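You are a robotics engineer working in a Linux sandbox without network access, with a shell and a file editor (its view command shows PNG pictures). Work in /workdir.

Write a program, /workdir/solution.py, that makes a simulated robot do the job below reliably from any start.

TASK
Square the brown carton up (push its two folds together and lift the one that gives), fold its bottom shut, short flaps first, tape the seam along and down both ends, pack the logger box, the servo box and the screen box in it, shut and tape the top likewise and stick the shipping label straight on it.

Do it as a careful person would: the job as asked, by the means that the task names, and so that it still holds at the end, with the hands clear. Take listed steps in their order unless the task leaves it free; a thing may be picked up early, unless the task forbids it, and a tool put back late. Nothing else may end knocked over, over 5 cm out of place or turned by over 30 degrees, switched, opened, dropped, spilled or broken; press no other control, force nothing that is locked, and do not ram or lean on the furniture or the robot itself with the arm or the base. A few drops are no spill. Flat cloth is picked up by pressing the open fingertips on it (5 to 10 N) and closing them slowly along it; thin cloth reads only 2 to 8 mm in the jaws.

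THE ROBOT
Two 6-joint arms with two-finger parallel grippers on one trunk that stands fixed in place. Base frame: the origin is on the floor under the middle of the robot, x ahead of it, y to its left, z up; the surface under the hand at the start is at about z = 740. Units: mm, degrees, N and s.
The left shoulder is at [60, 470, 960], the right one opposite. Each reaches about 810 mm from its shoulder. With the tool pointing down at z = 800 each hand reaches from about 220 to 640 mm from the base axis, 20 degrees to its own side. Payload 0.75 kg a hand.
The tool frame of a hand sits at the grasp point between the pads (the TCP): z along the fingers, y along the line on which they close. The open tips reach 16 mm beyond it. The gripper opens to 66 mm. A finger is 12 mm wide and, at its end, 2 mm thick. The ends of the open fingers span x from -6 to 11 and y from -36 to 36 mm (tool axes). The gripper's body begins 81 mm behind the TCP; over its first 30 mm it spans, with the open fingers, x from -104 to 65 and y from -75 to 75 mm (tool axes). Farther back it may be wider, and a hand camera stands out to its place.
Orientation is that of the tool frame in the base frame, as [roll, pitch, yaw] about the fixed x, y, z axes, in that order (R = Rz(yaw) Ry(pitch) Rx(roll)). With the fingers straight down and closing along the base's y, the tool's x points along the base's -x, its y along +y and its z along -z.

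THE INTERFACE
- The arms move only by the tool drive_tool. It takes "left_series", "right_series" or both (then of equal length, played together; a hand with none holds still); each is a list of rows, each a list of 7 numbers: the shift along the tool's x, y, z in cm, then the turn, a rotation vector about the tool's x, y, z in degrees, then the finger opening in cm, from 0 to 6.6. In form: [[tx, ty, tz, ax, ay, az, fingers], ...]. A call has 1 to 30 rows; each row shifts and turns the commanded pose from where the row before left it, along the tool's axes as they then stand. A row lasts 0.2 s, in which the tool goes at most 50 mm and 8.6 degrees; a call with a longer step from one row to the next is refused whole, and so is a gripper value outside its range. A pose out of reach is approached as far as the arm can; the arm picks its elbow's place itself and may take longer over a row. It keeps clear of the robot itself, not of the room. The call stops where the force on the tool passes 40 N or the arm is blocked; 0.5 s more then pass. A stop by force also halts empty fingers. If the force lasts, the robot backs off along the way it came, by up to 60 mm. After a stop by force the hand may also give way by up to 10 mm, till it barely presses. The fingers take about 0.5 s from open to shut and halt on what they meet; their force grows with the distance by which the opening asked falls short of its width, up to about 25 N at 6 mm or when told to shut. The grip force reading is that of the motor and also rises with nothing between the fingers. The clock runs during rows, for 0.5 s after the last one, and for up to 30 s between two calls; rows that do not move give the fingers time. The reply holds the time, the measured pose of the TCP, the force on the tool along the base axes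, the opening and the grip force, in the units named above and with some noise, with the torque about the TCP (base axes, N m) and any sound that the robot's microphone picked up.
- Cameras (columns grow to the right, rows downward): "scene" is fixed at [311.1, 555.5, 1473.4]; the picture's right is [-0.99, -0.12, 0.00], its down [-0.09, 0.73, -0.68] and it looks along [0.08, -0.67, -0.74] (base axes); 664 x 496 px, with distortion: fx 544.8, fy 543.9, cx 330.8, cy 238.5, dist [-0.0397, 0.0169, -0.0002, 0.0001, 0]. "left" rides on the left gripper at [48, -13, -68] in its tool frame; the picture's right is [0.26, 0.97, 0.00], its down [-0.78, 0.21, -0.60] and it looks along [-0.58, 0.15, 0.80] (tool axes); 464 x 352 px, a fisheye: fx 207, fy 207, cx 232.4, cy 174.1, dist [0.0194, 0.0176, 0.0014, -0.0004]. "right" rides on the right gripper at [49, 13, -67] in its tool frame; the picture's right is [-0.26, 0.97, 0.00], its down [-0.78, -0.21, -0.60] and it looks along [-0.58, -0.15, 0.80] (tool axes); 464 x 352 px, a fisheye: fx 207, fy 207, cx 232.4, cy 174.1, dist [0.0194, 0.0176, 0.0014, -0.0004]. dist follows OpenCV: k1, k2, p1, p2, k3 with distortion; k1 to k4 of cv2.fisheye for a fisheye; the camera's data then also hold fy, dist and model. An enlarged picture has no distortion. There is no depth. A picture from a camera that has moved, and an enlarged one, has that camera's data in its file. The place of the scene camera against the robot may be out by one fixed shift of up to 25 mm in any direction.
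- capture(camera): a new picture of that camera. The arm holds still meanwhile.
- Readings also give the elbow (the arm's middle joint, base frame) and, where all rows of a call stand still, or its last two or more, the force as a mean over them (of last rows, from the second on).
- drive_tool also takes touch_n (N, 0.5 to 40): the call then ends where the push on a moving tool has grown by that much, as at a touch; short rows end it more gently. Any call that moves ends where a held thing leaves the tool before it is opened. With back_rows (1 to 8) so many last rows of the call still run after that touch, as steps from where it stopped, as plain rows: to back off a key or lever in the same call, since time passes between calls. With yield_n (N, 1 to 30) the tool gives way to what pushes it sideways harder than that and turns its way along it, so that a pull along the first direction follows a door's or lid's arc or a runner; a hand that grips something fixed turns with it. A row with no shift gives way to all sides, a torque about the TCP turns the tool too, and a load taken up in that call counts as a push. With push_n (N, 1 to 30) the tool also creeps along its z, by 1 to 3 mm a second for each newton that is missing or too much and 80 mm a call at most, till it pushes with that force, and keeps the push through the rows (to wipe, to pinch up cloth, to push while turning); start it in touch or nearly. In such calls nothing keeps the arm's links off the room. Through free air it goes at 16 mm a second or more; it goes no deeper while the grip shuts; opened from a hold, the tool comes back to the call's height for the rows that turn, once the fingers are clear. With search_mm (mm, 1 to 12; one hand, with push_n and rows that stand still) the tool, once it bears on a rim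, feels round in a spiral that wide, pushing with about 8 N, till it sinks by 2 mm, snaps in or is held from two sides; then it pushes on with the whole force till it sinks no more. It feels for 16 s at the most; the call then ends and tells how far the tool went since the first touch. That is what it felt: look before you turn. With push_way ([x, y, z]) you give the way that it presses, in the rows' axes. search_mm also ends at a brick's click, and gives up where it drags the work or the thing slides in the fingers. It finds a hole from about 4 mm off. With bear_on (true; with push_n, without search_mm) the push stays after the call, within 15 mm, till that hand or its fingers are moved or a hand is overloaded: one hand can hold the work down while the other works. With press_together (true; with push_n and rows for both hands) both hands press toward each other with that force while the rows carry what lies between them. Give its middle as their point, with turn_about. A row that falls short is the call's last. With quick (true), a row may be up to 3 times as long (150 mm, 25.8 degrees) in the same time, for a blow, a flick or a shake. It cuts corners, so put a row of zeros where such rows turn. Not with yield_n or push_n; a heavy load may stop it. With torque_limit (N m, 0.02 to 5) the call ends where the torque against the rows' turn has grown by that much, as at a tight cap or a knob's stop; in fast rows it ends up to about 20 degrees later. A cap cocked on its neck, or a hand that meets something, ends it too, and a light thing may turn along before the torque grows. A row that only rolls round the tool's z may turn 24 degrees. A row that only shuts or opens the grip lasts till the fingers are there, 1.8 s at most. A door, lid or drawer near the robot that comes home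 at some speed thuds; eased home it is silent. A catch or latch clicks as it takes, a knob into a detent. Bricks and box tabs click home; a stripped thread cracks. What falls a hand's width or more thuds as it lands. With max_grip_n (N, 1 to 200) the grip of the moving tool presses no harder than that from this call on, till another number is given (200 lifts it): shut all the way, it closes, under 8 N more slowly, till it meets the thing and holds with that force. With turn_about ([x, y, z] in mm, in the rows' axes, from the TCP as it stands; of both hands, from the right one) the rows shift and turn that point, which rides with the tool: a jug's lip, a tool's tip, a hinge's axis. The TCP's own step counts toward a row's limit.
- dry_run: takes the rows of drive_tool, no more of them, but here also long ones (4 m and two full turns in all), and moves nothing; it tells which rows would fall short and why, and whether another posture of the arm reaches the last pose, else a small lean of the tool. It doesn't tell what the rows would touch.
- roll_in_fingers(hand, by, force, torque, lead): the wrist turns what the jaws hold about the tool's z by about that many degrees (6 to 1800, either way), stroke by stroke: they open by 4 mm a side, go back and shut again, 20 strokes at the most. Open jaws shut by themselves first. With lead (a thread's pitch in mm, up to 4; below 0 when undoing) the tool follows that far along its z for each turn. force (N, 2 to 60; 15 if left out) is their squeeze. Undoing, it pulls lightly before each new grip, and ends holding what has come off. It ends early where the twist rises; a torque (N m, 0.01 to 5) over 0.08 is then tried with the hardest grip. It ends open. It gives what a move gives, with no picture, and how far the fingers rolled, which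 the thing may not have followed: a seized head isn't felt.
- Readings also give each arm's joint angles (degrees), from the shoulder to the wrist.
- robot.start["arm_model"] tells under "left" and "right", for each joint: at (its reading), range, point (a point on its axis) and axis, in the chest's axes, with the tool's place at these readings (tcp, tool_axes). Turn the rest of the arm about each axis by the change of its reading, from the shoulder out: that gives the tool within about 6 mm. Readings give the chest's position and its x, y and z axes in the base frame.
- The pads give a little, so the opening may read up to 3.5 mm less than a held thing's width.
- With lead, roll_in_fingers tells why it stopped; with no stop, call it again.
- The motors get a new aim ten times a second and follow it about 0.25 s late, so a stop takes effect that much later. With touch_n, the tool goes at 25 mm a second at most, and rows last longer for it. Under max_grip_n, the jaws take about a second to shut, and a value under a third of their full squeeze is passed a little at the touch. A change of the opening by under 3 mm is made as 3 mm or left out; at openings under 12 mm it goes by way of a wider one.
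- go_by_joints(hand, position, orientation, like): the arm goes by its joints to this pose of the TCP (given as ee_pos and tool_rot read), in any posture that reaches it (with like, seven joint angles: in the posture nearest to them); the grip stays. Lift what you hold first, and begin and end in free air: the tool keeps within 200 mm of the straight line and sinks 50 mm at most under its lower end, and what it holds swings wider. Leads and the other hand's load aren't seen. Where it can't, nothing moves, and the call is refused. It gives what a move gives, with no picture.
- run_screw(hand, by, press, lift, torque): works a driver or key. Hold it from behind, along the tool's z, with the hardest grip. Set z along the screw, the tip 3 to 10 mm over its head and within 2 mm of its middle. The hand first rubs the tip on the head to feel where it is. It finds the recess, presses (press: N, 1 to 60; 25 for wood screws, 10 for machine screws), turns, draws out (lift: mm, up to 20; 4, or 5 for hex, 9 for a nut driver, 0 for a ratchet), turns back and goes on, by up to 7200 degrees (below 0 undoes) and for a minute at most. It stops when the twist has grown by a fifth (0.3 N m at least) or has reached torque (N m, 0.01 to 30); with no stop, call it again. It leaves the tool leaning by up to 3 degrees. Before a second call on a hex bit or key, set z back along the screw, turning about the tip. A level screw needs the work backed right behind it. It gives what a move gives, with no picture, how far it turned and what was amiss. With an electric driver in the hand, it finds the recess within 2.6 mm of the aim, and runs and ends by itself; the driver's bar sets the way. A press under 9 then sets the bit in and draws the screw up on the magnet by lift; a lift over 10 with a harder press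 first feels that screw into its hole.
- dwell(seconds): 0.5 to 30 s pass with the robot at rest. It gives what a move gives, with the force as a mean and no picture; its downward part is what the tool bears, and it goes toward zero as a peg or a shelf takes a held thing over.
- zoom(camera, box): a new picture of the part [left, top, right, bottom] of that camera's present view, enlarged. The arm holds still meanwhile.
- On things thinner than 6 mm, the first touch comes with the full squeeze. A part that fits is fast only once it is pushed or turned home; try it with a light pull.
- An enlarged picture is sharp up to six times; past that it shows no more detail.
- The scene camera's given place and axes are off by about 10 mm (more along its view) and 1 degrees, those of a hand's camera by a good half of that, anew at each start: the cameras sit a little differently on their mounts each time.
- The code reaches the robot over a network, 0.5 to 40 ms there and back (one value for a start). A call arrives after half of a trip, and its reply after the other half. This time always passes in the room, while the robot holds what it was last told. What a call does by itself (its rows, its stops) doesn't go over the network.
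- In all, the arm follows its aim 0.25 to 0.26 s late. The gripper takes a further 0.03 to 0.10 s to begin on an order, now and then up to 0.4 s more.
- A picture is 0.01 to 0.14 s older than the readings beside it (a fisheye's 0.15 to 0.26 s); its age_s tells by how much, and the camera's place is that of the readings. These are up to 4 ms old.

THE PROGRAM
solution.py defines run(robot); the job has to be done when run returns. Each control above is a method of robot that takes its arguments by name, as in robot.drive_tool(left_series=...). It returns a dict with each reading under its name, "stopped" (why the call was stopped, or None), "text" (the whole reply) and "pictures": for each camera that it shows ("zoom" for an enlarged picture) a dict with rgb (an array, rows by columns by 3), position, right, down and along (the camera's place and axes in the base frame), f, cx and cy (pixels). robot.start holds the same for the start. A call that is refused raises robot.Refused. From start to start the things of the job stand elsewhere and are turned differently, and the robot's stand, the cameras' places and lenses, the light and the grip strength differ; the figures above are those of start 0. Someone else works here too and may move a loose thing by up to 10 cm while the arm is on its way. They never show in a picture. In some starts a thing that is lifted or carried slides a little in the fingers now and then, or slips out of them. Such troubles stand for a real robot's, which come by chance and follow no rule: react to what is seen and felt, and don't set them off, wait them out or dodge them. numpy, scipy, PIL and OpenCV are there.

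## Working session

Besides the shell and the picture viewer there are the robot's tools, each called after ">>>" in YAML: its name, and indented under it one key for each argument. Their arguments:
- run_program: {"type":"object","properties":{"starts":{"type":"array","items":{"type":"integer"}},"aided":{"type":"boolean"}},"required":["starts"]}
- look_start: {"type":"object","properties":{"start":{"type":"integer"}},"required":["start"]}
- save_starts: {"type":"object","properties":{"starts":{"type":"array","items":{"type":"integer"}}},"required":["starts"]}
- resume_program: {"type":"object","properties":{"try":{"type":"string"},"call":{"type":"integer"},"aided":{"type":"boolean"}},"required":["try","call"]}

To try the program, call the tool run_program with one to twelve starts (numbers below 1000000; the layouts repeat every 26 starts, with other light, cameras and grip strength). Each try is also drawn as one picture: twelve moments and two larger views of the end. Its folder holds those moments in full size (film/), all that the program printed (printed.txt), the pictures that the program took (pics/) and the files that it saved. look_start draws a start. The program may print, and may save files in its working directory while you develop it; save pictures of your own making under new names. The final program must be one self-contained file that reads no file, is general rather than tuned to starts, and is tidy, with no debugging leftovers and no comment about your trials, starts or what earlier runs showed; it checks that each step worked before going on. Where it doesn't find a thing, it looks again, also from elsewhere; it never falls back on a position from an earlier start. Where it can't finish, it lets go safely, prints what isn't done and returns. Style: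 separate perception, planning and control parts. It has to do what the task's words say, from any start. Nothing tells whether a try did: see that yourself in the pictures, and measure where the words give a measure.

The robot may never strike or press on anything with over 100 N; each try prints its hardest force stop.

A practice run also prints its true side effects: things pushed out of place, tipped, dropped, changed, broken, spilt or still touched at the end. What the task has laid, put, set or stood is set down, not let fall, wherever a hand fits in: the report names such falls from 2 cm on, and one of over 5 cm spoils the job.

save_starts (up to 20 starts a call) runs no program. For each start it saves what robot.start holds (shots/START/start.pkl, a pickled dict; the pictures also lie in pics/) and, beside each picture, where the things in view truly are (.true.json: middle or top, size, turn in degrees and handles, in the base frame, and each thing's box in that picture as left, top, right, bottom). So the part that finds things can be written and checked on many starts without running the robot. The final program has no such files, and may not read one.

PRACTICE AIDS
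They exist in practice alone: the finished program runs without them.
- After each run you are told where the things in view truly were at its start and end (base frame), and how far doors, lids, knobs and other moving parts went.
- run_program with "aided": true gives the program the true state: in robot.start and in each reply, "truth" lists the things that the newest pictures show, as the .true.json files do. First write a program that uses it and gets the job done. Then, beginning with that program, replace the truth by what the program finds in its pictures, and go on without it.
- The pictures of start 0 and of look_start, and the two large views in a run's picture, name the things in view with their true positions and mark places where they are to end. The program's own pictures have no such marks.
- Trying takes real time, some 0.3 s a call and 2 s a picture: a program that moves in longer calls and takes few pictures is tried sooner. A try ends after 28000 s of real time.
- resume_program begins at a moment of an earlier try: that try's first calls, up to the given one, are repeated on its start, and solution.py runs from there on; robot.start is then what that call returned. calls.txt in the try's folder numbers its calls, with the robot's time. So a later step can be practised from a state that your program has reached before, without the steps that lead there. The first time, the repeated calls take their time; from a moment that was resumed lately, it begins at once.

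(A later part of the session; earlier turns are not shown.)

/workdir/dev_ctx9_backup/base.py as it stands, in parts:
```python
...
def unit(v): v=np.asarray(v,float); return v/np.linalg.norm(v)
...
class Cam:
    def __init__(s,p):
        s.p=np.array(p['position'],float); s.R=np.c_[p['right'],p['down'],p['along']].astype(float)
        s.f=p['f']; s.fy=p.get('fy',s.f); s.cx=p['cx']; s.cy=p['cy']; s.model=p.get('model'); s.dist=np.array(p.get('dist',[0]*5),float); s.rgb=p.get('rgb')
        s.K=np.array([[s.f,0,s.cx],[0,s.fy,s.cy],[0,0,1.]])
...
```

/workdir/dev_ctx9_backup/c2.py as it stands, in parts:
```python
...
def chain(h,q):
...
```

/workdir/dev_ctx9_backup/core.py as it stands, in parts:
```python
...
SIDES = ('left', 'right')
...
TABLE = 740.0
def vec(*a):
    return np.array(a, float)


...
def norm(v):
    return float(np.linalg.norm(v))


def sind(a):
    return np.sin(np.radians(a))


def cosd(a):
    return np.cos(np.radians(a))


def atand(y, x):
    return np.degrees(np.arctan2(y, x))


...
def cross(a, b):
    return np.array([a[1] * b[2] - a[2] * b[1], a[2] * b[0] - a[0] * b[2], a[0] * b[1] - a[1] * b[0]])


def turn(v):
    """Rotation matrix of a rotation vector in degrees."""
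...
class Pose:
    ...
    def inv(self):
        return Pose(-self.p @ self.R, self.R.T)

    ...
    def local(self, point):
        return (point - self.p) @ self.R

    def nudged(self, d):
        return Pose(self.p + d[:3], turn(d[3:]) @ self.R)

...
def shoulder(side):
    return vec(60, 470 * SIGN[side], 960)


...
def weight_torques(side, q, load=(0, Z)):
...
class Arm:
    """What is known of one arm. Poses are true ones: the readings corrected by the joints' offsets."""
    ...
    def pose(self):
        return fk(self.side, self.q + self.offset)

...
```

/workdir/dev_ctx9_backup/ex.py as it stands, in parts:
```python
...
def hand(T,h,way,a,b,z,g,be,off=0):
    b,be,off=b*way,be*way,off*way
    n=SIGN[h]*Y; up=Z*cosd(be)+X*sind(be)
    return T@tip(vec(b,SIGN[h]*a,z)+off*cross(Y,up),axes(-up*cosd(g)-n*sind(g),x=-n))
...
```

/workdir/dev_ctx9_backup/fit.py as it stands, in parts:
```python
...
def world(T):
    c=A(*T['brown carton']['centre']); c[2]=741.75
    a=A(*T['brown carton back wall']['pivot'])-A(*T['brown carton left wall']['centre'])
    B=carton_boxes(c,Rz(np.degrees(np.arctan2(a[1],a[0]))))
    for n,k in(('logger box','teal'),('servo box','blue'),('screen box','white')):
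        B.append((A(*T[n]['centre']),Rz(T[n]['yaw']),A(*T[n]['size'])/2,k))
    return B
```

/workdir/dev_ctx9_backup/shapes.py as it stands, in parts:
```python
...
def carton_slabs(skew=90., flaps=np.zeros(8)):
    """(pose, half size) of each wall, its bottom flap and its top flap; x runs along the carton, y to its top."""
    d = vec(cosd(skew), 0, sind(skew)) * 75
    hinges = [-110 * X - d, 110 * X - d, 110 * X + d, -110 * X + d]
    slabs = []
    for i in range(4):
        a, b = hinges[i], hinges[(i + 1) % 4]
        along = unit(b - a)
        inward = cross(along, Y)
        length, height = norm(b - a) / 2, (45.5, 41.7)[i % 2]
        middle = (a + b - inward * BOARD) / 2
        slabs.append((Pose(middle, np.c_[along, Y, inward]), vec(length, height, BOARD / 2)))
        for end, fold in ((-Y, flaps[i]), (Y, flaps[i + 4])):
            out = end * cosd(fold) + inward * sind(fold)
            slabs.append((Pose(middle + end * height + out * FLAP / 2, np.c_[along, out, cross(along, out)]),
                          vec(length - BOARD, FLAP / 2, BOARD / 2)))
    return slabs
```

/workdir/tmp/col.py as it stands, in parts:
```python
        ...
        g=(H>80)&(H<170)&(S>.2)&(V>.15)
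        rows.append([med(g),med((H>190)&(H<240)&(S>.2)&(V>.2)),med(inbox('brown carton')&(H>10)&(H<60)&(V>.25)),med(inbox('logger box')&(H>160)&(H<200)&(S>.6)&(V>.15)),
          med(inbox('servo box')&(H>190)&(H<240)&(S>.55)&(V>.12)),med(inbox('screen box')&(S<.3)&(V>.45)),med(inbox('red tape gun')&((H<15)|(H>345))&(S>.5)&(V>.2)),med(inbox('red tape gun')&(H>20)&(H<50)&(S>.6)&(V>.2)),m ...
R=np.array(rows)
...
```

View /workdir/tmp/m.png

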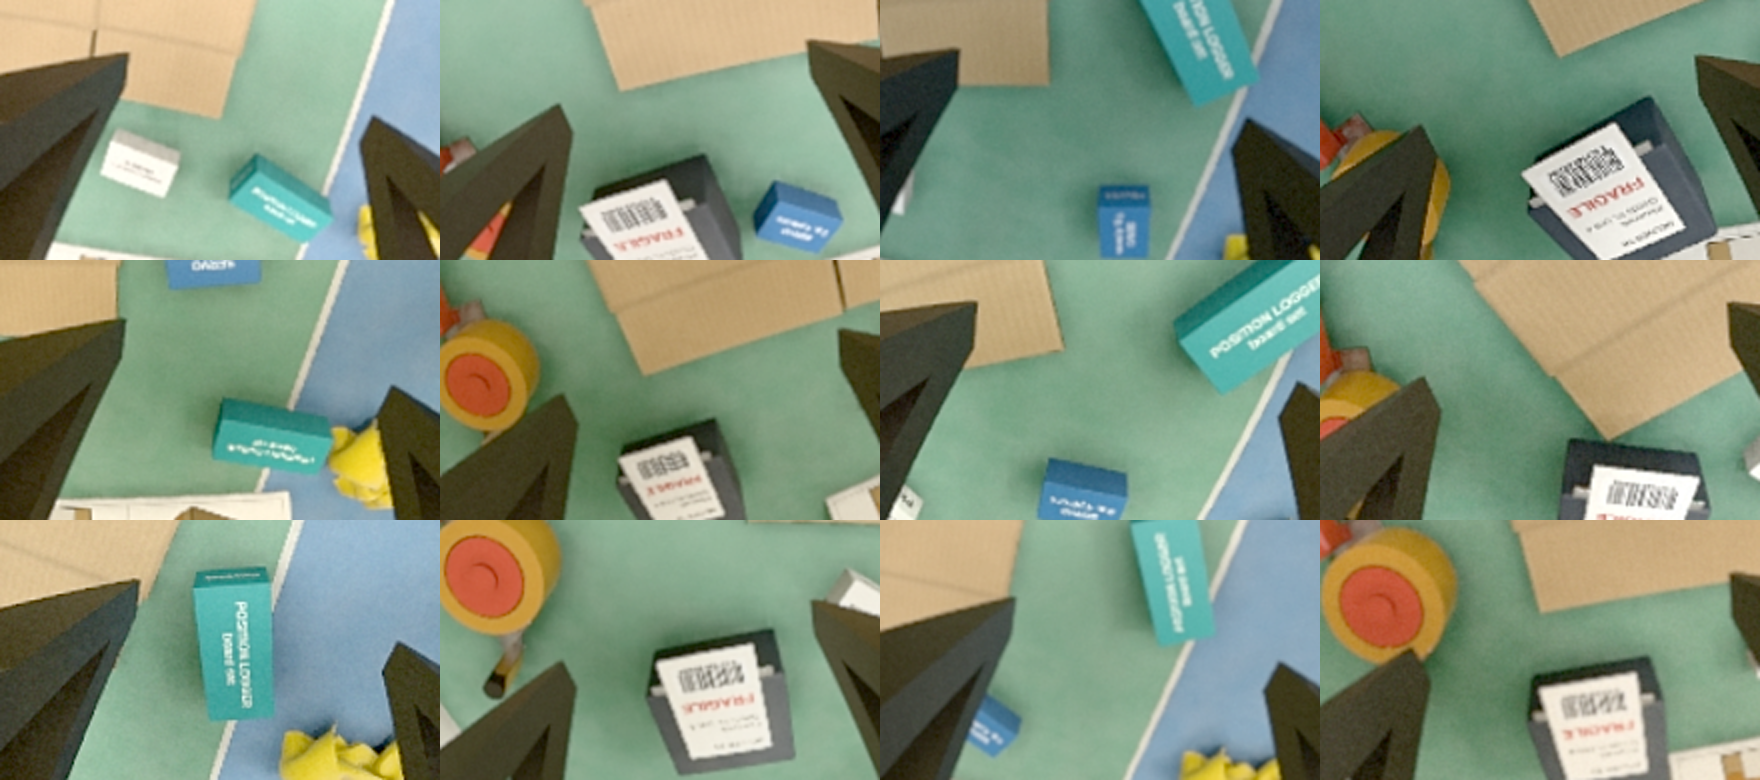

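```bash
cd /workdir; cat > dev/see.py <<'E'
"""perception"""
import cv2
from scipy.ndimage import map_coordinates, uniform_filter1d
from plan import *

BOARD, FLAP = 3.5, 75.0
MAT = vec(.30, .45, .336)
FINGER = np.array([(x, y, z) for xs, ys, z in (((-4, 9), (0, 2), 16), ((-21, 23), (2, 20), -29), ((-28, 28), (4, 28), -52)) for x in xs for y in ys], float)


def colours(rgb):
    """Masks of the colours that the things of the job have, in a balanced picture."""
    h, s, v = cv2.cvtColor(cv2.GaussianBlur(rgb, (0, 0), .6), cv2.COLOR_RGB2HSV).transpose(2, 0, 1)
    return dict(card=(h > 18) & (h < 47) & (s > .3) & (v > .2), teal=(h > 160) & (h < 192) & (s > .55) & (v > .12),
                blue=(h > 194) & (h < 232) & (s > .58) & (v > .1), white=(s < .23) & (v > .42) & ((h < 100) | (h > 170) | (s < .13)),
                red=((h < 19) | (h > 345)) & (s > .6) & (v > .15), roll=((h < 44) | (h > 345)) & (s > .68) & (v > .15),
                dark=v < .2, mat=(h > 95) & (h < 170) & (s > .2) & (s < .5) & (v > .15))


class Eye:
    """A hand's camera: its lens, its colour balance and its place on the hand."""

    def __init__(self, arm, picture):
        self.arm, self.f, self.centre = arm, vec(picture['f'], picture['fy']), vec(picture['cx'], picture['cy'])
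        self.mount = arm.reading.inv() @ Pose(picture['position'], np.c_[picture['right'], picture['down'], picture['along']])
        self.shift = np.zeros(6)
        self.gain = np.ones(3)
        self.angle = np.linspace(0, 1.6, 800)
        self.radius = self.angle * np.polyval([*picture['dist'][::-1], 1], self.angle ** 2)

    def pixels(self, q):
        r = np.hypot(q[..., 0], q[..., 1]) + 1e-9
        return q[..., :2] * (np.interp(np.arctan2(r, q[..., 2]), self.angle, self.radius) / r)[..., None] * self.f + self.centre

    def rays(self, uv):
        d = (uv - self.centre) / self.f
        r = np.linalg.norm(d, axis=-1, keepdims=True) + 1e-9
        angle = np.interp(r, self.radius, self.angle)
        return np.concatenate([d / r * np.sin(angle), np.cos(angle)], -1)

    def balance(self, pictures):
        rgb = np.vstack(pictures).astype(np.float32) / 255
        for _ in range(2):
            mat = colours(rgb * self.gain.astype(np.float32))['mat']
            self.gain = MAT / np.median(rgb[mat], 0)


class View:
    """A picture, with the arm's readings and the parts of it that the robot itself does not cover."""

    def __init__(self, eye, rgb, other=None):
        self.eye, self.q, self.gap, self.slop = eye, eye.arm.q, eye.arm.gap, np.zeros(6)
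        self.rgb = (rgb * eye.gain / 255).astype(np.float32)
        self.masks = colours(self.rgb)
        self.other = other
        self.place()
        self.cover()

    def place(self):
        self.tool, self.points, self.dirs = chain(self.eye.arm.side, self.q + self.eye.arm.offset)
        self.pose = (self.tool @ self.eye.mount.nudged(self.eye.shift)).nudged(self.slop)

    def cover(self):
        rows, columns = self.rgb.shape[:2]
        free = np.zeros((rows, columns), np.uint8)
        cv2.circle(free, self.eye.centre.astype(int), int(self.eye.f[0] * 1.08), 1, -1)
        free[:3] = free[rows - 25:] = 0
        mount = self.eye.mount.nudged(self.eye.shift)
        for s in (1, -1):
            outline = cv2.convexHull(self.eye.pixels(mount.local((FINGER + Y * self.gap / 2) * vec(1, s, 1))).astype(np.int32))
            cv2.fillPoly(free, [outline], 0)
            cv2.polylines(free, [outline], True, 0, 9)
        for *p, r in () if self.other is None else self.other:
            if self.pose.local(p)[2] > 0:
                cv2.circle(free, self.pixels(np.array(p)).astype(int), int(self.eye.f[0] * r / norm(p - self.pose.p)) + 2, 0, -1)
        self.free = free

    def pixels(self, points):
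        return self.eye.pixels(self.pose.local(points))

    def read(self, image, uv):
        return map_coordinates(image.astype(np.float32), [uv[..., 1], uv[..., 0]], order=1)


class Thing:
    """A model made of blocks. shape(state) gives (pose, half size, colour) of each; spread is how unsure the state is."""

    def __init__(self, shape, state, spread):
        self.shape, self.state, self.spread = shape, np.array(state, float), np.array(spread, float)

    def blocks(self, change=0):
        parts = self.shape(self.state + change)
        return np.array([b[0].p for b in parts]), np.array([b[0].R for b in parts]), np.array([b[1] for b in parts]), [b[2] for b in parts]


def stand(state, z=TABLE):
    return Pose((state[0], state[1], z), turn(Z * state[2]))


def carton_slabs(skew=90., flaps=np.zeros(8)):
    """(pose, half size) of each wall, its bottom flap and its top flap; x runs along the carton, y to its top."""
    d = vec(cosd(skew), 0, sind(skew)) * 75
    hinges = [-110 * X - d, 110 * X - d, 110 * X + d, -110 * X + d]
    slabs = []
    for i in range(4):
        a, b = hinges[i], hinges[(i + 1) % 4]
        along = unit(b - a)
        inward = cross(along, Y)
        length, height = norm(b - a) / 2, (45.5, 41.7)[i % 2]
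        middle = (a + b - inward * BOARD) / 2
        slabs.append((Pose(middle, np.c_[along, Y, inward]), vec(length, height, BOARD / 2)))
        for end, fold in ((-Y, flaps[i]), (Y, flaps[i + 4])):
            out = end * cosd(fold) + inward * sind(fold)
            slabs.append((Pose(middle + end * height + out * FLAP / 2, np.c_[along, out, cross(along, out)]),
                          vec(length - BOARD, FLAP / 2, BOARD / 2)))
    return slabs


def lying_carton(state):
    """x, y and turn of the wall that lies on the table, and the angle at its folds."""
    frame = stand(state, TABLE + BOARD) @ Pose(vec(cosd(state[3]), 0, sind(state[3])) * 75)
    return [(frame @ pose, half, 'card') for pose, half in carton_slabs(state[3])]


def box_shape(size, colour):
    return lambda state: [(stand(state, TABLE + size[2] / 2), vec(*size) / 2, colour)]


def first_hits(origin, rays, centres, frames, halves):
    """Distance along each ray to each block (inf where it misses)."""
    o = np.einsum('bi,bij->bj', origin - centres, frames)[:, None]
    d = rays @ frames
    d = np.where(np.abs(d) < 1e-9, 1e-9, d)
    middle, half = -o / d, halves[:, None] / np.abs(d)
    enter, leave = (middle - half).max(2), (middle + half).min(2)
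    return np.where((enter < leave) & (enter > 0), enter, np.inf)


def outline(view, centres, frames, halves, names, step=5):
    """Points where one colour ends in the view: block, place on it, pixel and outward direction."""
    eye = np.einsum('bi,bij->bj', view.pose.p - centres, frames)
    block, place, way = [], [], []
    for b, (o, h) in enumerate(zip(eye, halves)):
        for axis in np.flatnonzero(h > 4):
            i, j = (axis + 1) % 3, (axis + 2) % 3
            n = int(np.clip(2 * h[axis] * view.eye.f[0] / norm(o) / step, 2, 30))
            for si, sj in ((1, 1), (1, -1), (-1, 1), (-1, -1)):
                if (si * o[i] > h[i]) != (sj * o[j] > h[j]):
                    p = np.zeros((n, 3))
                    p[:, axis], p[:, i], p[:, j] = np.linspace(-1, 1, n + 2)[1:-1] * h[axis], si * h[i], sj * h[j]
                    block += [b] * n
                    way += [axis] * n
                    place.append(p)
    block, place = np.array(block), np.vstack(place)
    points = centres[block] + np.einsum('nij,nj->ni', frames[block], place)
    uv = view.pixels(points)
    along = view.pixels(points + frames[block, :, way]) - uv
    out = np.c_[-along[:, 1], along[:, 0]] / (np.linalg.norm(along, axis=1, keepdims=True) + 1e-9)
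    keep = view.read(view.free, uv) > .99
    block, place, uv, out = block[keep], place[keep], uv[keep], out[keep]
    def first(offset):
        t = first_hits(view.pose.p, view.eye.rays(uv + out * offset) @ view.pose.R.T, centres, frames, halves)
        return np.where(np.isfinite(t.min(0)), t.argmin(0), -1)
    out[first(.1) == block] *= -1
    kinds = np.array([*names, ''])
    keep = (first(-.1) == block) & (kinds[first(.1)] != kinds[block]) & (kinds[first(2.5)] != kinds[block]) & (kinds[block] != 'dark')
    return block[keep], place[keep], uv[keep], out[keep]


def edges(view, kinds, uv, out, reach):
    """How far along out each colour truly ends (pixels), and whether that could be told."""
    s = np.arange(-reach - 4, reach + 4.1, .5)
    line = uv[:, None] + out[:, None] * s[:, None]
    inside = np.zeros(line.shape[:2])
    for kind in set(kinds):
        inside[kinds == kind] = view.read(view.masks[kind], line[kinds == kind])
    share, free = uniform_filter1d(inside, 5), uniform_filter1d(view.read(view.free, line), 9)
    score = share[:, 4:-12] * (1 - share[:, 12:-4]) * (free[:, 8:-8] > .99)
    best = (score * (1 - .3 * (s[8:-8] / reach) ** 2)).argmax(1)
    rows = np.arange(len(uv))
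    offset, good = s[8:-8][best], score[rows, best] > .6
    for _ in range(2):
        near = uv[:, None] + out[:, None] * (offset[:, None] + np.linspace(-2.5, 2.5, 11))[..., None]
        profile = np.stack([view.read(view.rgb[..., c], near) for c in range(3)], -1)
        contrast = profile[:, :2].mean(1) - profile[:, -2:].mean(1)
        mix = np.einsum('nkc,nc->nk', profile - profile[:, -2:].mean(1, keepdims=True), contrast) / (np.sum(contrast ** 2, 1, keepdims=True) + 1e-9)
        offset = offset + np.clip(np.clip(mix, 0, 1)[:, 1:-1].sum(1) * .5 - 2.25, -1.5, 1.5)
    return offset, good & (np.linalg.norm(contrast, axis=1) > .06)


SLOP = vec(.5, .5, .5, .1, .1, .1)
JOINT_SPREAD, MOUNT_SPREAD = vec(1, 1, 1, 2, 1.5, 4), vec(6, 6, 8, .6, .6, .6)


def fit(views, things, reaches=(12, 8, 5, 3, 2, 2), calibrate=False, slop=SLOP):
    """Bring the things' outlines onto the pictures' edges; gives for each thing the share of its outline that was found."""
    eyes = list(dict.fromkeys(v.eye for v in views)) if calibrate else []
    groups = [(t, 'state', t.spread) for t in things] + [(v, 'slop', slop) for v in views]
    groups += [g for e in eyes for g in ((e.arm, 'offset', JOINT_SPREAD), (e, 'shift', MOUNT_SPREAD))]
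    ends = np.cumsum([len(g[2]) for g in groups])
    span = {g[0]: slice(end - len(g[2]), end) for g, end in zip(groups, ends)}
    spread = np.concatenate([g[2] for g in groups]) + 1e-6
    x = np.concatenate([getattr(owner, name) for owner, name, _ in groups])
    prior = np.where(np.arange(len(x)) < ends[len(things) - 1], x, 0)
    for reach in reaches:
        parts = [t.blocks() for t in things]
        centres, frames, halves = (np.concatenate([p[k] for p in parts]) for k in range(3))
        names, owner = np.concatenate([p[3] for p in parts]), np.concatenate([[k] * len(p[3]) for k, p in enumerate(parts)])
        first = np.cumsum([0] + [len(p[3]) for p in parts])
        moves = [(k, span[t].start + i, *(a - b for a, b in zip(t.blocks(np.eye(len(t.state))[i] * .01)[:2], parts[k])))
                 for k, t in enumerate(things) for i in np.flatnonzero(t.spread)]
        rows, errors, whose, tried = [], [], [], np.zeros(len(things))
        for v in views:
            block, place, uv, out = outline(v, centres, frames, halves, names)
            tried += np.bincount(owner[block], minlength=len(things))
            if not len(block):
                continue
            offset, good = edges(v, names[block], uv, out, reach)
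            block, place, uv, out = block[good], place[good], uv[good], out[good]
            points = centres[block] + np.einsum('nij,nj->ni', frames[block], place)
            slope = np.stack([((v.pixels(points + d * .1) - uv) * out).sum(1) * 10 for d in np.eye(3)], 1)
            J = np.zeros((len(block), len(x)))
            for k, column, shift, swing in moves:
                mine = owner[block] == k
                b = block[mine] - first[k]
                J[mine, column] = ((shift[b] + np.einsum('nij,nj->ni', swing[b], place[mine])) * slope[mine]).sum(1) * 100
            camera = -np.c_[slope, np.radians(np.cross(points - v.pose.p, slope))]
            J[:, span[v]] = camera
            if calibrate:
                J[:, span[v.eye]] = np.c_[camera[:, :3] @ v.tool.R, camera[:, 3:] @ v.tool.R]
                J[:, span[v.eye.arm]] = camera @ np.c_[np.radians(np.cross(v.dirs, v.pose.p - v.points)), v.dirs].T
            rows.append(J), errors.append(offset[good]), whose.append(owner[block])
        if not rows:
            return np.zeros(len(things))
        J, error, whose = np.vstack(rows), np.concatenate(errors), np.concatenate(whose)
        step = np.zeros(len(x))
        for scale in (reach / 2, reach / 4, reach / 6):
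            weight = 1 / (1 + ((error - J @ step) / max(scale, .4)) ** 2) / max(scale, .6) ** 2
            normal = J.T @ (J * weight[:, None]) + np.diag(spread ** -2)
            step = np.linalg.solve(normal, J.T @ (error * weight) + (prior - x) / spread ** 2)
        x = x + step
        for item, name, _ in groups:
            setattr(item, name, x[span[item]])
        for v in views:
            v.place()
    fit.last = dict(error=error - J @ step, cov=np.linalg.inv(normal), span=span, whose=whose, tried=tried)
    doubt = np.sqrt(np.diag(np.linalg.inv(normal)))
    for t in things:
        t.doubt = doubt[span[t]]
    return np.bincount(whose[np.abs(error - J @ step) < 1], minlength=len(things)) / np.maximum(tried, 12)
E
cat > dev/sdbg.py <<'E'
from see import *
import pickle
np.set_printoptions(precision=2,suppress=True,linewidth=200)
def draw(v,things,reach=3,k=2):
    im=cv2.resize((np.clip(v.rgb*1.2,0,1)**.8*255*(.6+.4*v.free[...,None])).astype(np.uint8),None,fx=k,fy=k,interpolation=cv2.INTER_CUBIC)
    parts=[t.blocks() for t in things]; c,f,h=(np.concatenate([p[i] for p in parts]) for i in range(3)); names=np.concatenate([p[3] for p in parts])
    b,pl,uv,out=outline(v,c,f,h,names)
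    if len(b):
        off,good=edges(v,names[b],uv,out,reach)
        for u,o,g in zip(uv,off,good): cv2.circle(im,((u+.5)*k-.5).round().astype(int),1,(255,0,255) if not g else (0,255,255) if abs(o)<1 else (255,255,0),-1)
    return im
def sheet(ims,cols,path='/workdir/tmp/m.png',w=None):
    if w: ims=[cv2.resize(i,(w,w*i.shape[0]//i.shape[1]),interpolation=cv2.INTER_AREA) for i in ims]
    ims=list(ims)+[ims[0]*0]*(-len(ims)%cols); cv2.imwrite(path,np.vstack([np.hstack(ims[i:i+cols]) for i in range(0,len(ims),cols)])[...,::-1])
BOXES={'logger box':((120,55,40),'teal'),'servo box':((75,50,34),'blue'),'screen box':((80,50,30),'white')}
def true_things(T):
    a=vec(*T['brown carton back wall']['pivot'])-vec(*T['brown carton left wall']['centre'])
    out=[Thing(lying_carton,[*T['brown carton']['centre'][:2],atand(a[1],a[0]),2],[50,50,20,.3])]
    for n,(size,k) in BOXES.items():
        t=T[n]; out.append(Thing(box_shape(size,k),[*t['centre'][:2],t['yaw']+90*(t['size'][1]>t['size'][0])],[50,50,20]))
    return out
def load_set(st):
    D=pickle.load(open(f'/workdir/runs/007_start{st}/calib.pkl','rb')); views=[]; eyes={}
    for h in SIDES:
        d=[x for x in D['data'] if x['h']==h]; arm=Arm(h,d[0]['r']); e=eyes[h]=Eye(arm,d[0]['pic']); e.balance([x['pic']['rgb'] for x in d[:6]])
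        for x in d: arm.read(x['r']); views.append(View(e,x['pic']['rgb']))
    return D['truth'],eyes,views
E
cat > tmp/ba.py <<'E'
import sys,time; sys.path.insert(0,'/workdir/dev')
from sdbg import *
for st in (0,2,15):
    T,eyes,views=load_set(st); th=true_things(T); s0=[t.state.copy() for t in th]; t0=time.time()
    print(fit(views,th[:1],(30,25,20,12,8,5),True,SLOP*4))
    for v in views: v.cover()
    print(fit(views,th,(8,5,3,2,2),True,SLOP*3),time.time()-t0,'res',np.median(np.abs(fit.last['error'])),len(fit.last['error']))
    for t,s in zip(th,s0): print('  ',t.state-s,t.doubt)
    d=np.sqrt(np.diag(fit.last['cov'])); sp=fit.last['span']
    for h,e in eyes.items():
        S=np.array([v.slop for v in views if v.eye is e]); print(h,e.arm.offset,e.shift,'\n   sd',d[sp[e.arm]],d[sp[e]],'slop',S.std(0))
    pickle.dump((eyes,views,th),open(f'tmp/ba{st}.pkl','wb'))
sheet([draw(v,th) for v in views[::8]],3,w=620)
E
python tmp/ba.py
```

```text
[0.96]
[0.95 0.85 0.66 0.76] 4.471451044082642 res 0.18405516875752542 5963
   [-1.08 -3.22 -0.38  0.79] [0.98 0.79 0.13 0.05]
   [-0.42 -4.55 -0.2 ] [1.05 1.04 0.2 ]
   [-1.8  -5.28 -0.67] [1.11 1.13 0.33]
   [-0.25 -4.31 -0.81] [0.98 1.   0.19]
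left [-0.24  0.05 -0.18  1.53 -0.35 -4.51] [  3.46  -2.24 -11.91   0.03  -0.47   0.11] 
   sd [0.11 0.24 0.32 0.09 0.15 0.61] [0.45 0.67 1.05 0.08 0.07 0.59] slop [0.58 0.59 0.44 0.1  0.13 0.11]
right [-0.55 -0.17  0.32  0.08  0.88  3.88] [ -1.07  -1.78 -13.66  -0.42  -0.57   0.1 ] 
   sd [0.11 0.22 0.28 0.09 0.16 0.61] [0.45 0.64 0.8  0.08 0.08 0.59] slop [1.01 0.57 0.51 0.12 0.11 0.12]Traceback (most recent call last):
  File "/workdir/tmp/ba.py", line 12, in <module>
    pickle.dump((eyes,views,th),open(f'tmp/ba{st}.pkl','wb'))
    ~~~~~~~~~~~^^^^^^^^^^^^^^^^^^^^^^^^^^^^^^^^^^^^^^^^^^^^^^
AttributeError: Can't get local object 'box_shape.<locals>.<lambda>'
```

View /workdir/tmp/m.png

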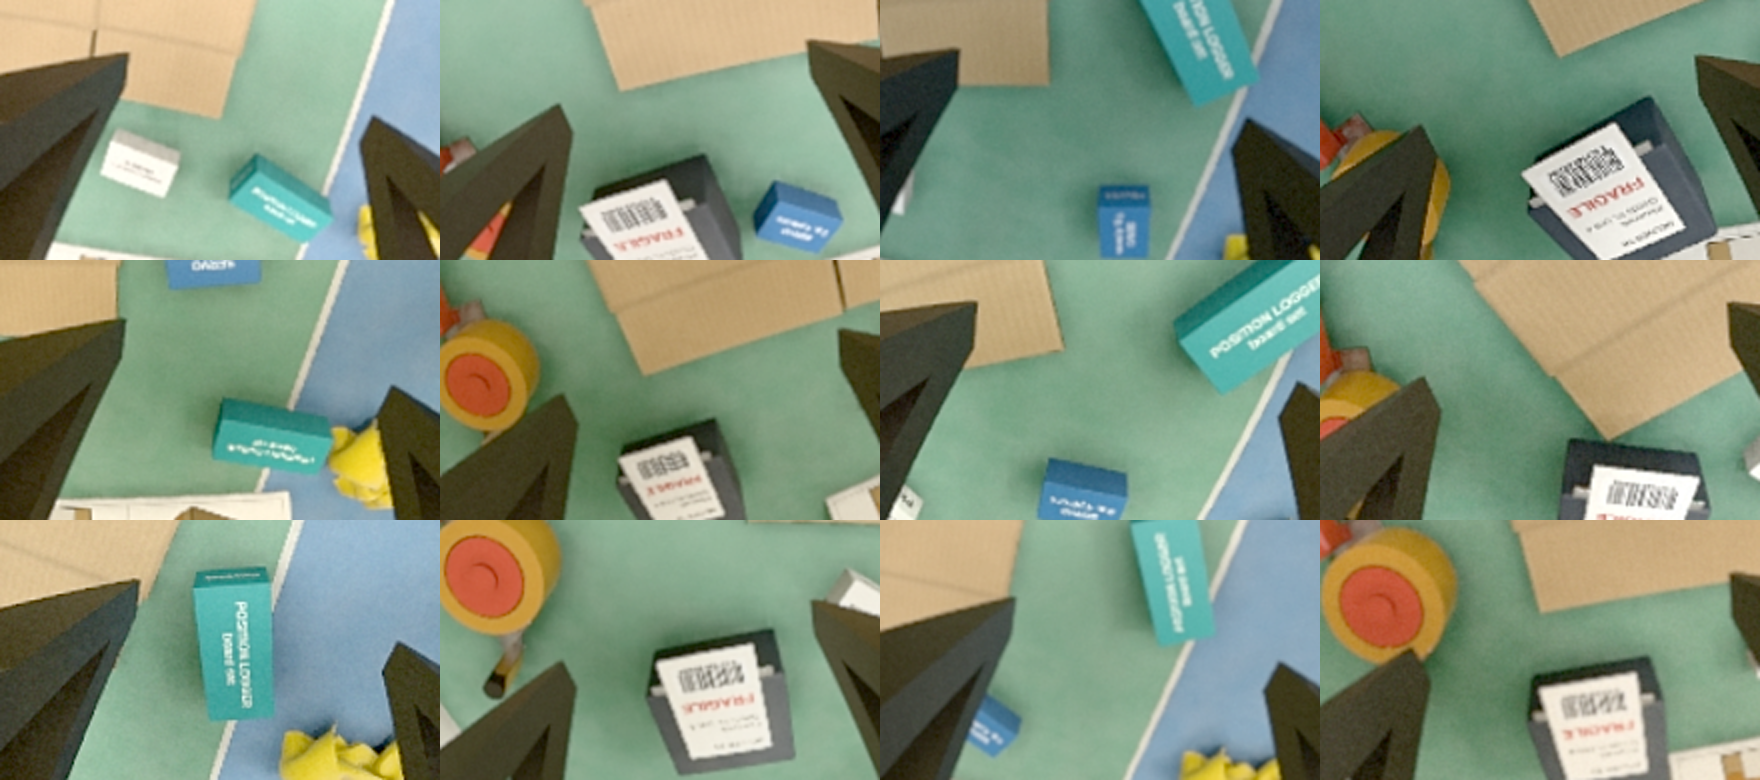

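```bash
cd /workdir; python - <<'E'
s=open('dev/see.py').read()
s=s.replace('''def box_shape(size, colour):
    return lambda state: [(stand(state, TABLE + size[2] / 2), vec(*size) / 2, colour)]''','''def box_shape(size, colour, state):
    return [(stand(state, TABLE + size[2] / 2), vec(*size) / 2, colour)]''').replace("import cv2\n","import cv2\nfrom functools import partial\n")
open('dev/see.py','w').write(s)
s=open('dev/sdbg.py').read().replace("box_shape(size,k)","partial(box_shape,size,k)"); open('dev/sdbg.py','w').write(s)
E
python tmp/ba.py; cat > tmp/ba2.py <<'E'
import sys,time; sys.path.insert(0,'/workdir/dev')
from sdbg import *
# per-view poses with things fixed at truth, then linear regression with full covariances
for st in (0,2,15):
    eyes,views,th=pickle.load(open(f'tmp/ba{st}.pkl','rb'))
    T=pickle.load(open(f'/workdir/runs/007_start{st}/calib.pkl','rb'))['truth']; tt=true_things(T)
    a=np.array([t.state[:2] for t in th]); b=np.array([t.state[:2] for t in tt]); ang=np.degrees(np.sum((a-a.mean(0))[:,0]*(b-b.mean(0))[:,1]-(a-a.mean(0))[:,1]*(b-b.mean(0))[:,0])/np.sum((a-a.mean(0))**2))
    for t,p in zip(th,a): t.state[:2]=b.mean(0)+turn(Z*ang)[:2,:2]@(p-a.mean(0)); t.state[2]+=ang; t.spread[:]=0
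    fit(views,th,(6,4,3,2,2),False,vec(20,20,20,5,5,5)); L=fit.last
    for h,e in eyes.items():
        for mode in ('offs','flex','play','link'):
            M=[];Yv=[];raw=[]
            for v in views:
                if v.eye is not e: continue
                C=L['cov'][L['span'][v],L['span'][v]]*.5+np.diag([.3,.3,.3,.05,.05,.05])**2; W=np.linalg.cholesky(np.linalg.inv(C)).T
                J=np.c_[np.radians(np.cross(v.dirs,v.pose.p-v.points)),v.dirs].T; tau=weight_torques(h,v.q); R=v.tool.R
                cols=[J[:,:5],np.block([[R,0*R],[0*R,R]])]
                if mode!='offs': cols.append((J*tau)[:,1:5])
                if mode=='play': cols.append((J*np.tanh(tau/.05))[:,[3,4]])
                if mode=='link': cols+= [np.r_[np.eye(3),np.zeros((3,3))],np.c_[np.r_[np.radians(np.cross(X,v.pose.p-shoulder(h))),X],np.r_[np.radians(np.cross(Y,v.pose.p-shoulder(h))),Y]]]
                M.append(W@np.hstack(cols)); Yv.append(W@v.slop); raw.append((np.hstack(cols),v.slop))
            M=np.vstack(M);Yv=np.concatenate(Yv); n=M.shape[1]
            c=np.linalg.lstsq(np.vstack([M,np.eye(n)*.2]),np.r_[Yv,np.zeros(n)],rcond=None)[0]
            print(st,h[0],mode,'chi',np.sqrt(np.mean((M@c-Yv)**2)).round(2),c[:5]+e.arm.offset[:5],c[5:8]+e.shift[:3],c[11:])
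E
python tmp/ba2.py
```

```text
[0.96]
[0.95 0.85 0.66 0.76] 4.414553165435791 res 0.18405516875752542 5963
   [-1.08 -3.22 -0.38  0.79] [0.98 0.79 0.13 0.05]
   [-0.42 -4.55 -0.2 ] [1.05 1.04 0.2 ]
   [-1.8  -5.28 -0.67] [1.11 1.13 0.33]
   [-0.25 -4.31 -0.81] [0.98 1.   0.19]
left [-0.24  0.05 -0.18  1.53 -0.35 -4.51] [  3.46  -2.24 -11.91   0.03  -0.47   0.11] 
   sd [0.11 0.24 0.32 0.09 0.15 0.61] [0.45 0.67 1.05 0.08 0.07 0.59] slop [0.58 0.59 0.44 0.1  0.13 0.11]
right [-0.55 -0.17  0.32  0.08  0.88  3.88] [ -1.07  -1.78 -13.66  -0.42  -0.57   0.1 ] 
   sd [0.11 0.22 0.28 0.09 0.16 0.61] [0.45 0.64 0.8  0.08 0.08 0.59] slop [1.01 0.57 0.51 0.12 0.11 0.12]
[0.98]
[0.98 0.79 0.83 0.68] 4.605590343475342 res 0.1502259020266094 5993
   [1.04 1.35 0.22 0.73] [0.91 0.89 0.12 0.05]
   [-1.18  0.49 -0.  ] [1.17 1.15 0.37]
   [-0.36  0.54 -0.17] [1.01 0.9  0.21]
   [0.49 1.61 0.43] [0.94 1.13 0.19]
left [ 0.69  0.34 -0.29 -2.43 -0.25 -0.32] [ 2.   -3.21 -3.27 -0.25 -0.44  0.03] 
   sd [0.1  0.26 0.34 0.12 0.17 0.62] [0.58 0.69 1.21 0.09 0.1  0.59] slop [0.62 0.51 0.69 0.12 0.14 0.11]
right [-0.58 -0.04  0.12  1.42 -0.33 -1.53] [ 0.99 -4.47 -0.52 -0.3   0.1   0.01] 
   sd [0.12 0.18 0.24 0.08 0.14 0.61] [0.43 0.66 0.72 0.08 0.08 0.59] slop [0.83 0.89 0.5  0.13 0.11 0.15]
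[0.97]
[0.97 0.73 0.9  0.82] 4.589763402938843 res 0.16456268832916965 6350
   [-1.86  0.89  0.37  0.61] [0.94 0.89 0.13 0.05]
   [-4.18  0.66  0.77] [1.24 0.9  0.19]
   [-2.82  2.22 -0.36] [1.05 1.14 0.26]
   [-1.2   1.9   0.04] [0.94 1.13 0.27]
left [-0.77 -0.16 -0.22  1.86  1.13  2.74] [ 5.8  -6.26 -2.4  -0.17 -0.2  -0.03] 
   sd [0.1  0.25 0.32 0.1  0.16 0.62] [0.56 0.74 1.15 0.09 0.09 0.59] slop [0.68 0.66 1.1  0.16 0.14 0.18]
right [ 0.24 -0.18  0.37 -0.36 -0.44 -3.06] [-6.6  -4.79 11.02 -0.25 -0.52 -0.04] 
   sd [0.12 0.19 0.23 0.09 0.14 0.61] [0.45 0.59 0.78 0.08 0.08 0.59] slop [0.73 0.75 0.72 0.11 0.14 0.11]
0 l offs chi 1.91 [-0.48 -0.43  0.62  1.53 -0.57] [  3.78  -2.14 -11.55] []
0 l flex chi 1.87 [-0.48 -0.52  0.15  1.54 -0.58] [  3.84  -2.15 -11.65] [ 0.01  0.13  0.05 -0.23]
0 l play chi 1.87 [-0.48 -0.54  0.21  1.54 -0.58] [  3.8   -2.15 -11.57] [ 0.01  0.12  0.15 -0.39 -0.03  0.04]
0 l link chi 1.47 [-0.53  0.08 -0.17  1.4  -0.34] [  3.5   -2.22 -13.11] [-0.    0.   -0.25 -0.11 -1.87  1.91 -1.66 -0.12  0.06]
0 r offs chi 2.23 [-0.35  0.44 -0.57  0.09  1.16] [ -1.17  -1.63 -13.68] []
0 r flex chi 2.08 [-0.33  0.94 -0.75  0.02  1.12] [ -1.02  -1.53 -14.2 ] [-0.06  0.04 -0.51 -0.21]
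0 r play chi 2.08 [-0.33  0.94 -0.75  0.02  1.12] [ -1.01  -1.53 -14.2 ] [-0.06  0.04 -0.62 -0.22  0.03  0.  ]
0 r link chi 1.8 [-0.15 -1.37  0.59  0.2   1.21] [ -0.6   -1.63 -17.15] [ 0.06 -0.01 -0.64 -0.49  5.18  3.38 -5.9  -0.41  0.07]
2 l offs chi 1.82 [ 0.8   0.26 -0.23 -2.47 -0.22] [ 1.77 -2.71 -2.65] []
2 l flex chi 1.78 [ 0.79  0.67 -0.37 -2.46 -0.1 ] [ 1.87 -2.69 -3.57] [-0.03 -0.   -0.27 -0.42]
2 l play chi 1.77 [ 0.79  0.69 -0.37 -2.46 -0.1 ] [ 1.87 -2.71 -3.55] [-0.03 -0.   -0.11 -0.45 -0.04  0.01]
2 l link chi 1.59 [ 0.81 -0.25  0.19 -2.68  0.07] [ 2.04 -3.16 -4.89] [ 0.01 -0.09 -0.56 -0.51  1.1  -0.92 -3.7   0.1   0.39]
2 r offs chi 2.06 [-0.57 -0.23  0.36  1.43 -0.37] [ 1.01 -4.18 -0.35] []
2 r flex chi 1.97 [-0.57 -0.42  0.16  1.4  -0.42] [ 1.01 -4.16 -0.7 ] [ 0.04  0.07 -0.31 -0.11]
2 r play chi 1.94 [-0.57 -0.43  0.16  1.4  -0.43] [ 1.03 -4.14 -0.7 ] [ 0.04  0.07 -0.8  -0.11  0.12  0.  ]
2 r link chi 1.92 [-0.63  0.17 -0.04  1.36 -0.48] [ 0.97 -4.12 -0.8 ] [ 0.03  0.11 -0.03  0.02 -0.76  0.16  0.07  0.34 -0.35]
15 l offs chi 2.86 [-0.78  0.17 -0.75  1.75  1.39] [ 5.5  -4.19 -2.95] []
15 l flex chi 2.82 [-0.77  0.71 -1.02  1.74  1.41] [ 5.57 -4.18 -3.64] [-0.05  0.05 -0.29 -0.09]
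15 l play chi 2.82 [-0.77  0.7  -0.96  1.74  1.41] [ 5.57 -4.17 -3.65] [-0.05  0.03 -0.41 -0.21  0.03  0.03]
15 l link chi 1.45 [-0.41 -1.43  0.08  1.18  1.6 ] [ 5.39 -6.19 -5.13] [ 0.03 -0.09 -0.58 -0.62  4.62  0.47 -6.49  0.15  1.06]
15 r offs chi 1.72 [ 0.14 -0.16  0.33 -0.38 -0.49] [-6.52 -4.31 11.17] []
15 r flex chi 1.68 [ 0.13 -0.31  0.31 -0.4  -0.49] [-6.58 -4.33 11.23] [ 0.02  0.01 -0.16  0.06]
15 r play chi 1.68 [ 0.13 -0.31  0.32 -0.4  -0.49] [-6.59 -4.33 11.25] [ 0.02  0.01 -0.26  0.01  0.02  0.01]
15 r link chi 1.64 [ 0.12  0.68 -0.06 -0.4  -0.6 ] [-6.77 -4.37 12.46] [-0.01  0.04  0.14  0.22 -1.39 -1.04  2.6   0.28 -0.29]
```

View /workdir/tmp/m.png

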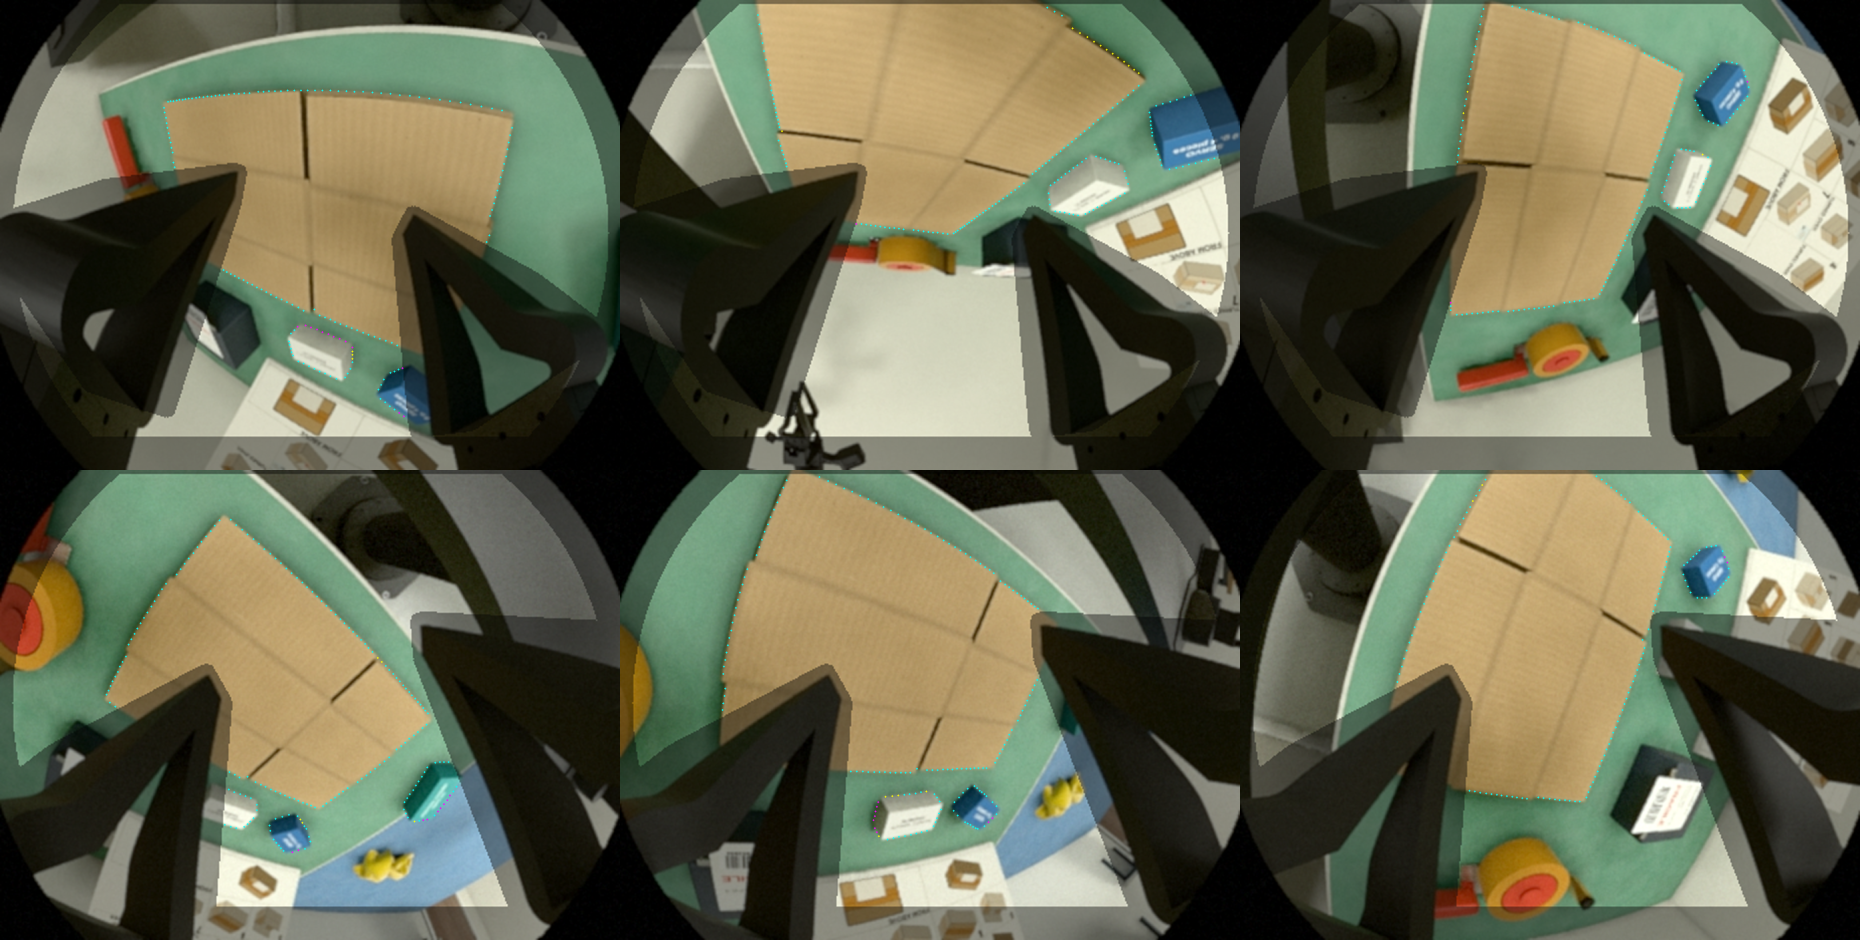

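```bash
cd /workdir; cat > tmp/ba3.py <<'E'
import sys,time,os; sys.path.insert(0,'/workdir/dev')
from sdbg import *
data=[]
for st in (0,2,15):
    eyes,views,th=pickle.load(open(f'tmp/ba{st}.pkl','rb'))
    T=pickle.load(open(f'/workdir/runs/007_start{st}/calib.pkl','rb'))['truth']; tt=true_things(T)
    a=np.array([t.state[:2] for t in th]); b=np.array([t.state[:2] for t in tt]); ang=np.degrees(np.sum((a-a.mean(0))[:,0]*(b-b.mean(0))[:,1]-(a-a.mean(0))[:,1]*(b-b.mean(0))[:,0])/np.sum((a-a.mean(0))**2))
    for t,p in zip(th,a): t.state[:2]=b.mean(0)+turn(Z*ang)[:2,:2]@(p-a.mean(0)); t.state[2]+=ang; t.spread[:]=0
    fit(views,th,(6,4,3,2,2),False,vec(20,20,20,5,5,5)); L=fit.last
    for h,e in eyes.items():
        data.append((st,h,[dict(C=L['cov'][L['span'][v],L['span'][v]],dirs=v.dirs,points=v.points,p=v.pose.p,R=v.tool.R,q=v.q,y=v.slop) for v in views if v.eye is e]))
pickle.dump(data,open('tmp/ba3.pkl','wb'))
E
python tmp/ba3.py; cat > tmp/ba4.py <<'E'
import sys,time,os; sys.path.insert(0,'/workdir/dev')
from sdbg import *
data=pickle.load(open('tmp/ba3.pkl','rb'))
def rot(a,c,p): return np.r_[np.radians(np.cross(a,p-c)),a][:,None]
def tr(a): return np.r_[a,0,0,0][:,None]
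def cols(h,v,m):
    J=np.c_[np.radians(np.cross(v['dirs'],v['p']-v['points'])),v['dirs']].T; q=v['q']; tau=weight_torques(h,q); R=v['R']; p=v['p']; P=v['points']; D=v['dirs']
    o=[J[:,:5]*2,np.block([[R*6,0*R],[0*R,R*3]])]
    if 'flex' in m: o.append((J*tau)[:,1:5]*.3)
    if 'gain' in m: o.append(J*np.radians(q-[30,0,90,0,70,0])*.5)
    if 'sin' in m: o+=[J*sind(q)*.4,J*cosd(q)*.4]
    if 'sn2' in m: o+=[J*sind(2*q)*.2,J*cosd(2*q)*.2]
    if 'tilt' in m: o+=[rot(X,P[0],p)*.5,rot(Y,P[0],p)*.5]
    if 'shift' in m: o+=[tr(a)*2 for a in (X,Y,Z)]
    if 'len' in m: o+=[tr(unit(P[2]-P[0]))*2,tr(unit(P[3]-P[2]))*2]
    if 'twist' in m: o+=[rot(unit(np.cross(D[i],D[i+1])),P[i+1],p)*.3 for i in (0,2,3,4)]+[rot(unit(P[2]-P[0]),P[2],p)*.3]
    if 'wrist' in m: o+=[tr(D[4]),tr(np.cross(D[3],D[4])),tr(np.cross(D[5],D[4])),tr(D[2])]
    return np.hstack(o)
for m in ('','flex','gain','sin','sin sn2','tilt','shift','tilt shift','len','twist','wrist','tilt shift len twist wrist','tilt gain','tilt sin','tilt flex','tilt sin flex','tilt shift len twist wrist sin flex'):
    out=[];ev=0
    for st,h,V in data:
        Ws=[np.linalg.cholesky(np.linalg.inv(v['C']*.5+np.diag([.3,.3,.3,.05,.05,.05])**2)).T for v in V]
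        M=np.vstack([W@cols(h,v,m) for W,v in zip(Ws,V)]); y=np.concatenate([W@v['y'] for W,v in zip(Ws,V)])
        N=M.T@M/2+np.eye(M.shape[1]); c=np.linalg.solve(N,M.T@y/2); r=M@c-y; out.append(np.sqrt(np.mean(r**2))); ev+=r@r/2+c@c+np.linalg.slogdet(N)[1]
    print(f'{m:40s}',np.array(out),round(ev))
E
python tmp/ba4.py
```

```text
                                         [1.91 2.23 1.82 2.06 2.86 1.72] 2371
flex                                     [1.87 2.08 1.78 1.97 2.82 1.68] 2355
gain                                     [1.86 1.98 1.74 1.92 2.77 1.65] 2346
sin                                      [1.8  1.91 1.72 1.78 2.76 1.62] 2302
sin sn2                                  [1.76 1.89 1.7  1.75 2.74 1.62] 2346
tilt                                     [1.85 2.14 1.67 2.   1.71 1.7 ] 1984
shift                                    [1.53 1.95 1.73 2.02 2.18 1.67] 2025
tilt shift                               [1.48 1.88 1.65 1.95 1.54 1.66] 1827
len                                      [1.61 2.09 1.8  1.96 2.79 1.65] 2238
twist                                    [1.8  2.17 1.71 2.01 2.15 1.69] 2148
wrist                                    [1.67 2.08 1.72 2.04 2.25 1.69] 2110
tilt shift len twist wrist               [1.36 1.8  1.6  1.76 1.46 1.57] 1844
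tilt gain                                [1.82 1.92 1.58 1.82 1.58 1.63] 1961
tilt sin                                 [1.74 1.86 1.56 1.71 1.58 1.6 ] 1925
tilt flex                                [1.81 2.03 1.64 1.93 1.69 1.68] 1986
tilt sin flex                            [1.68 1.84 1.55 1.7  1.57 1.6 ] 1948
tilt shift len twist wrist sin flex      [1.24 1.55 1.49 1.62 1.3  1.54] 1869
```

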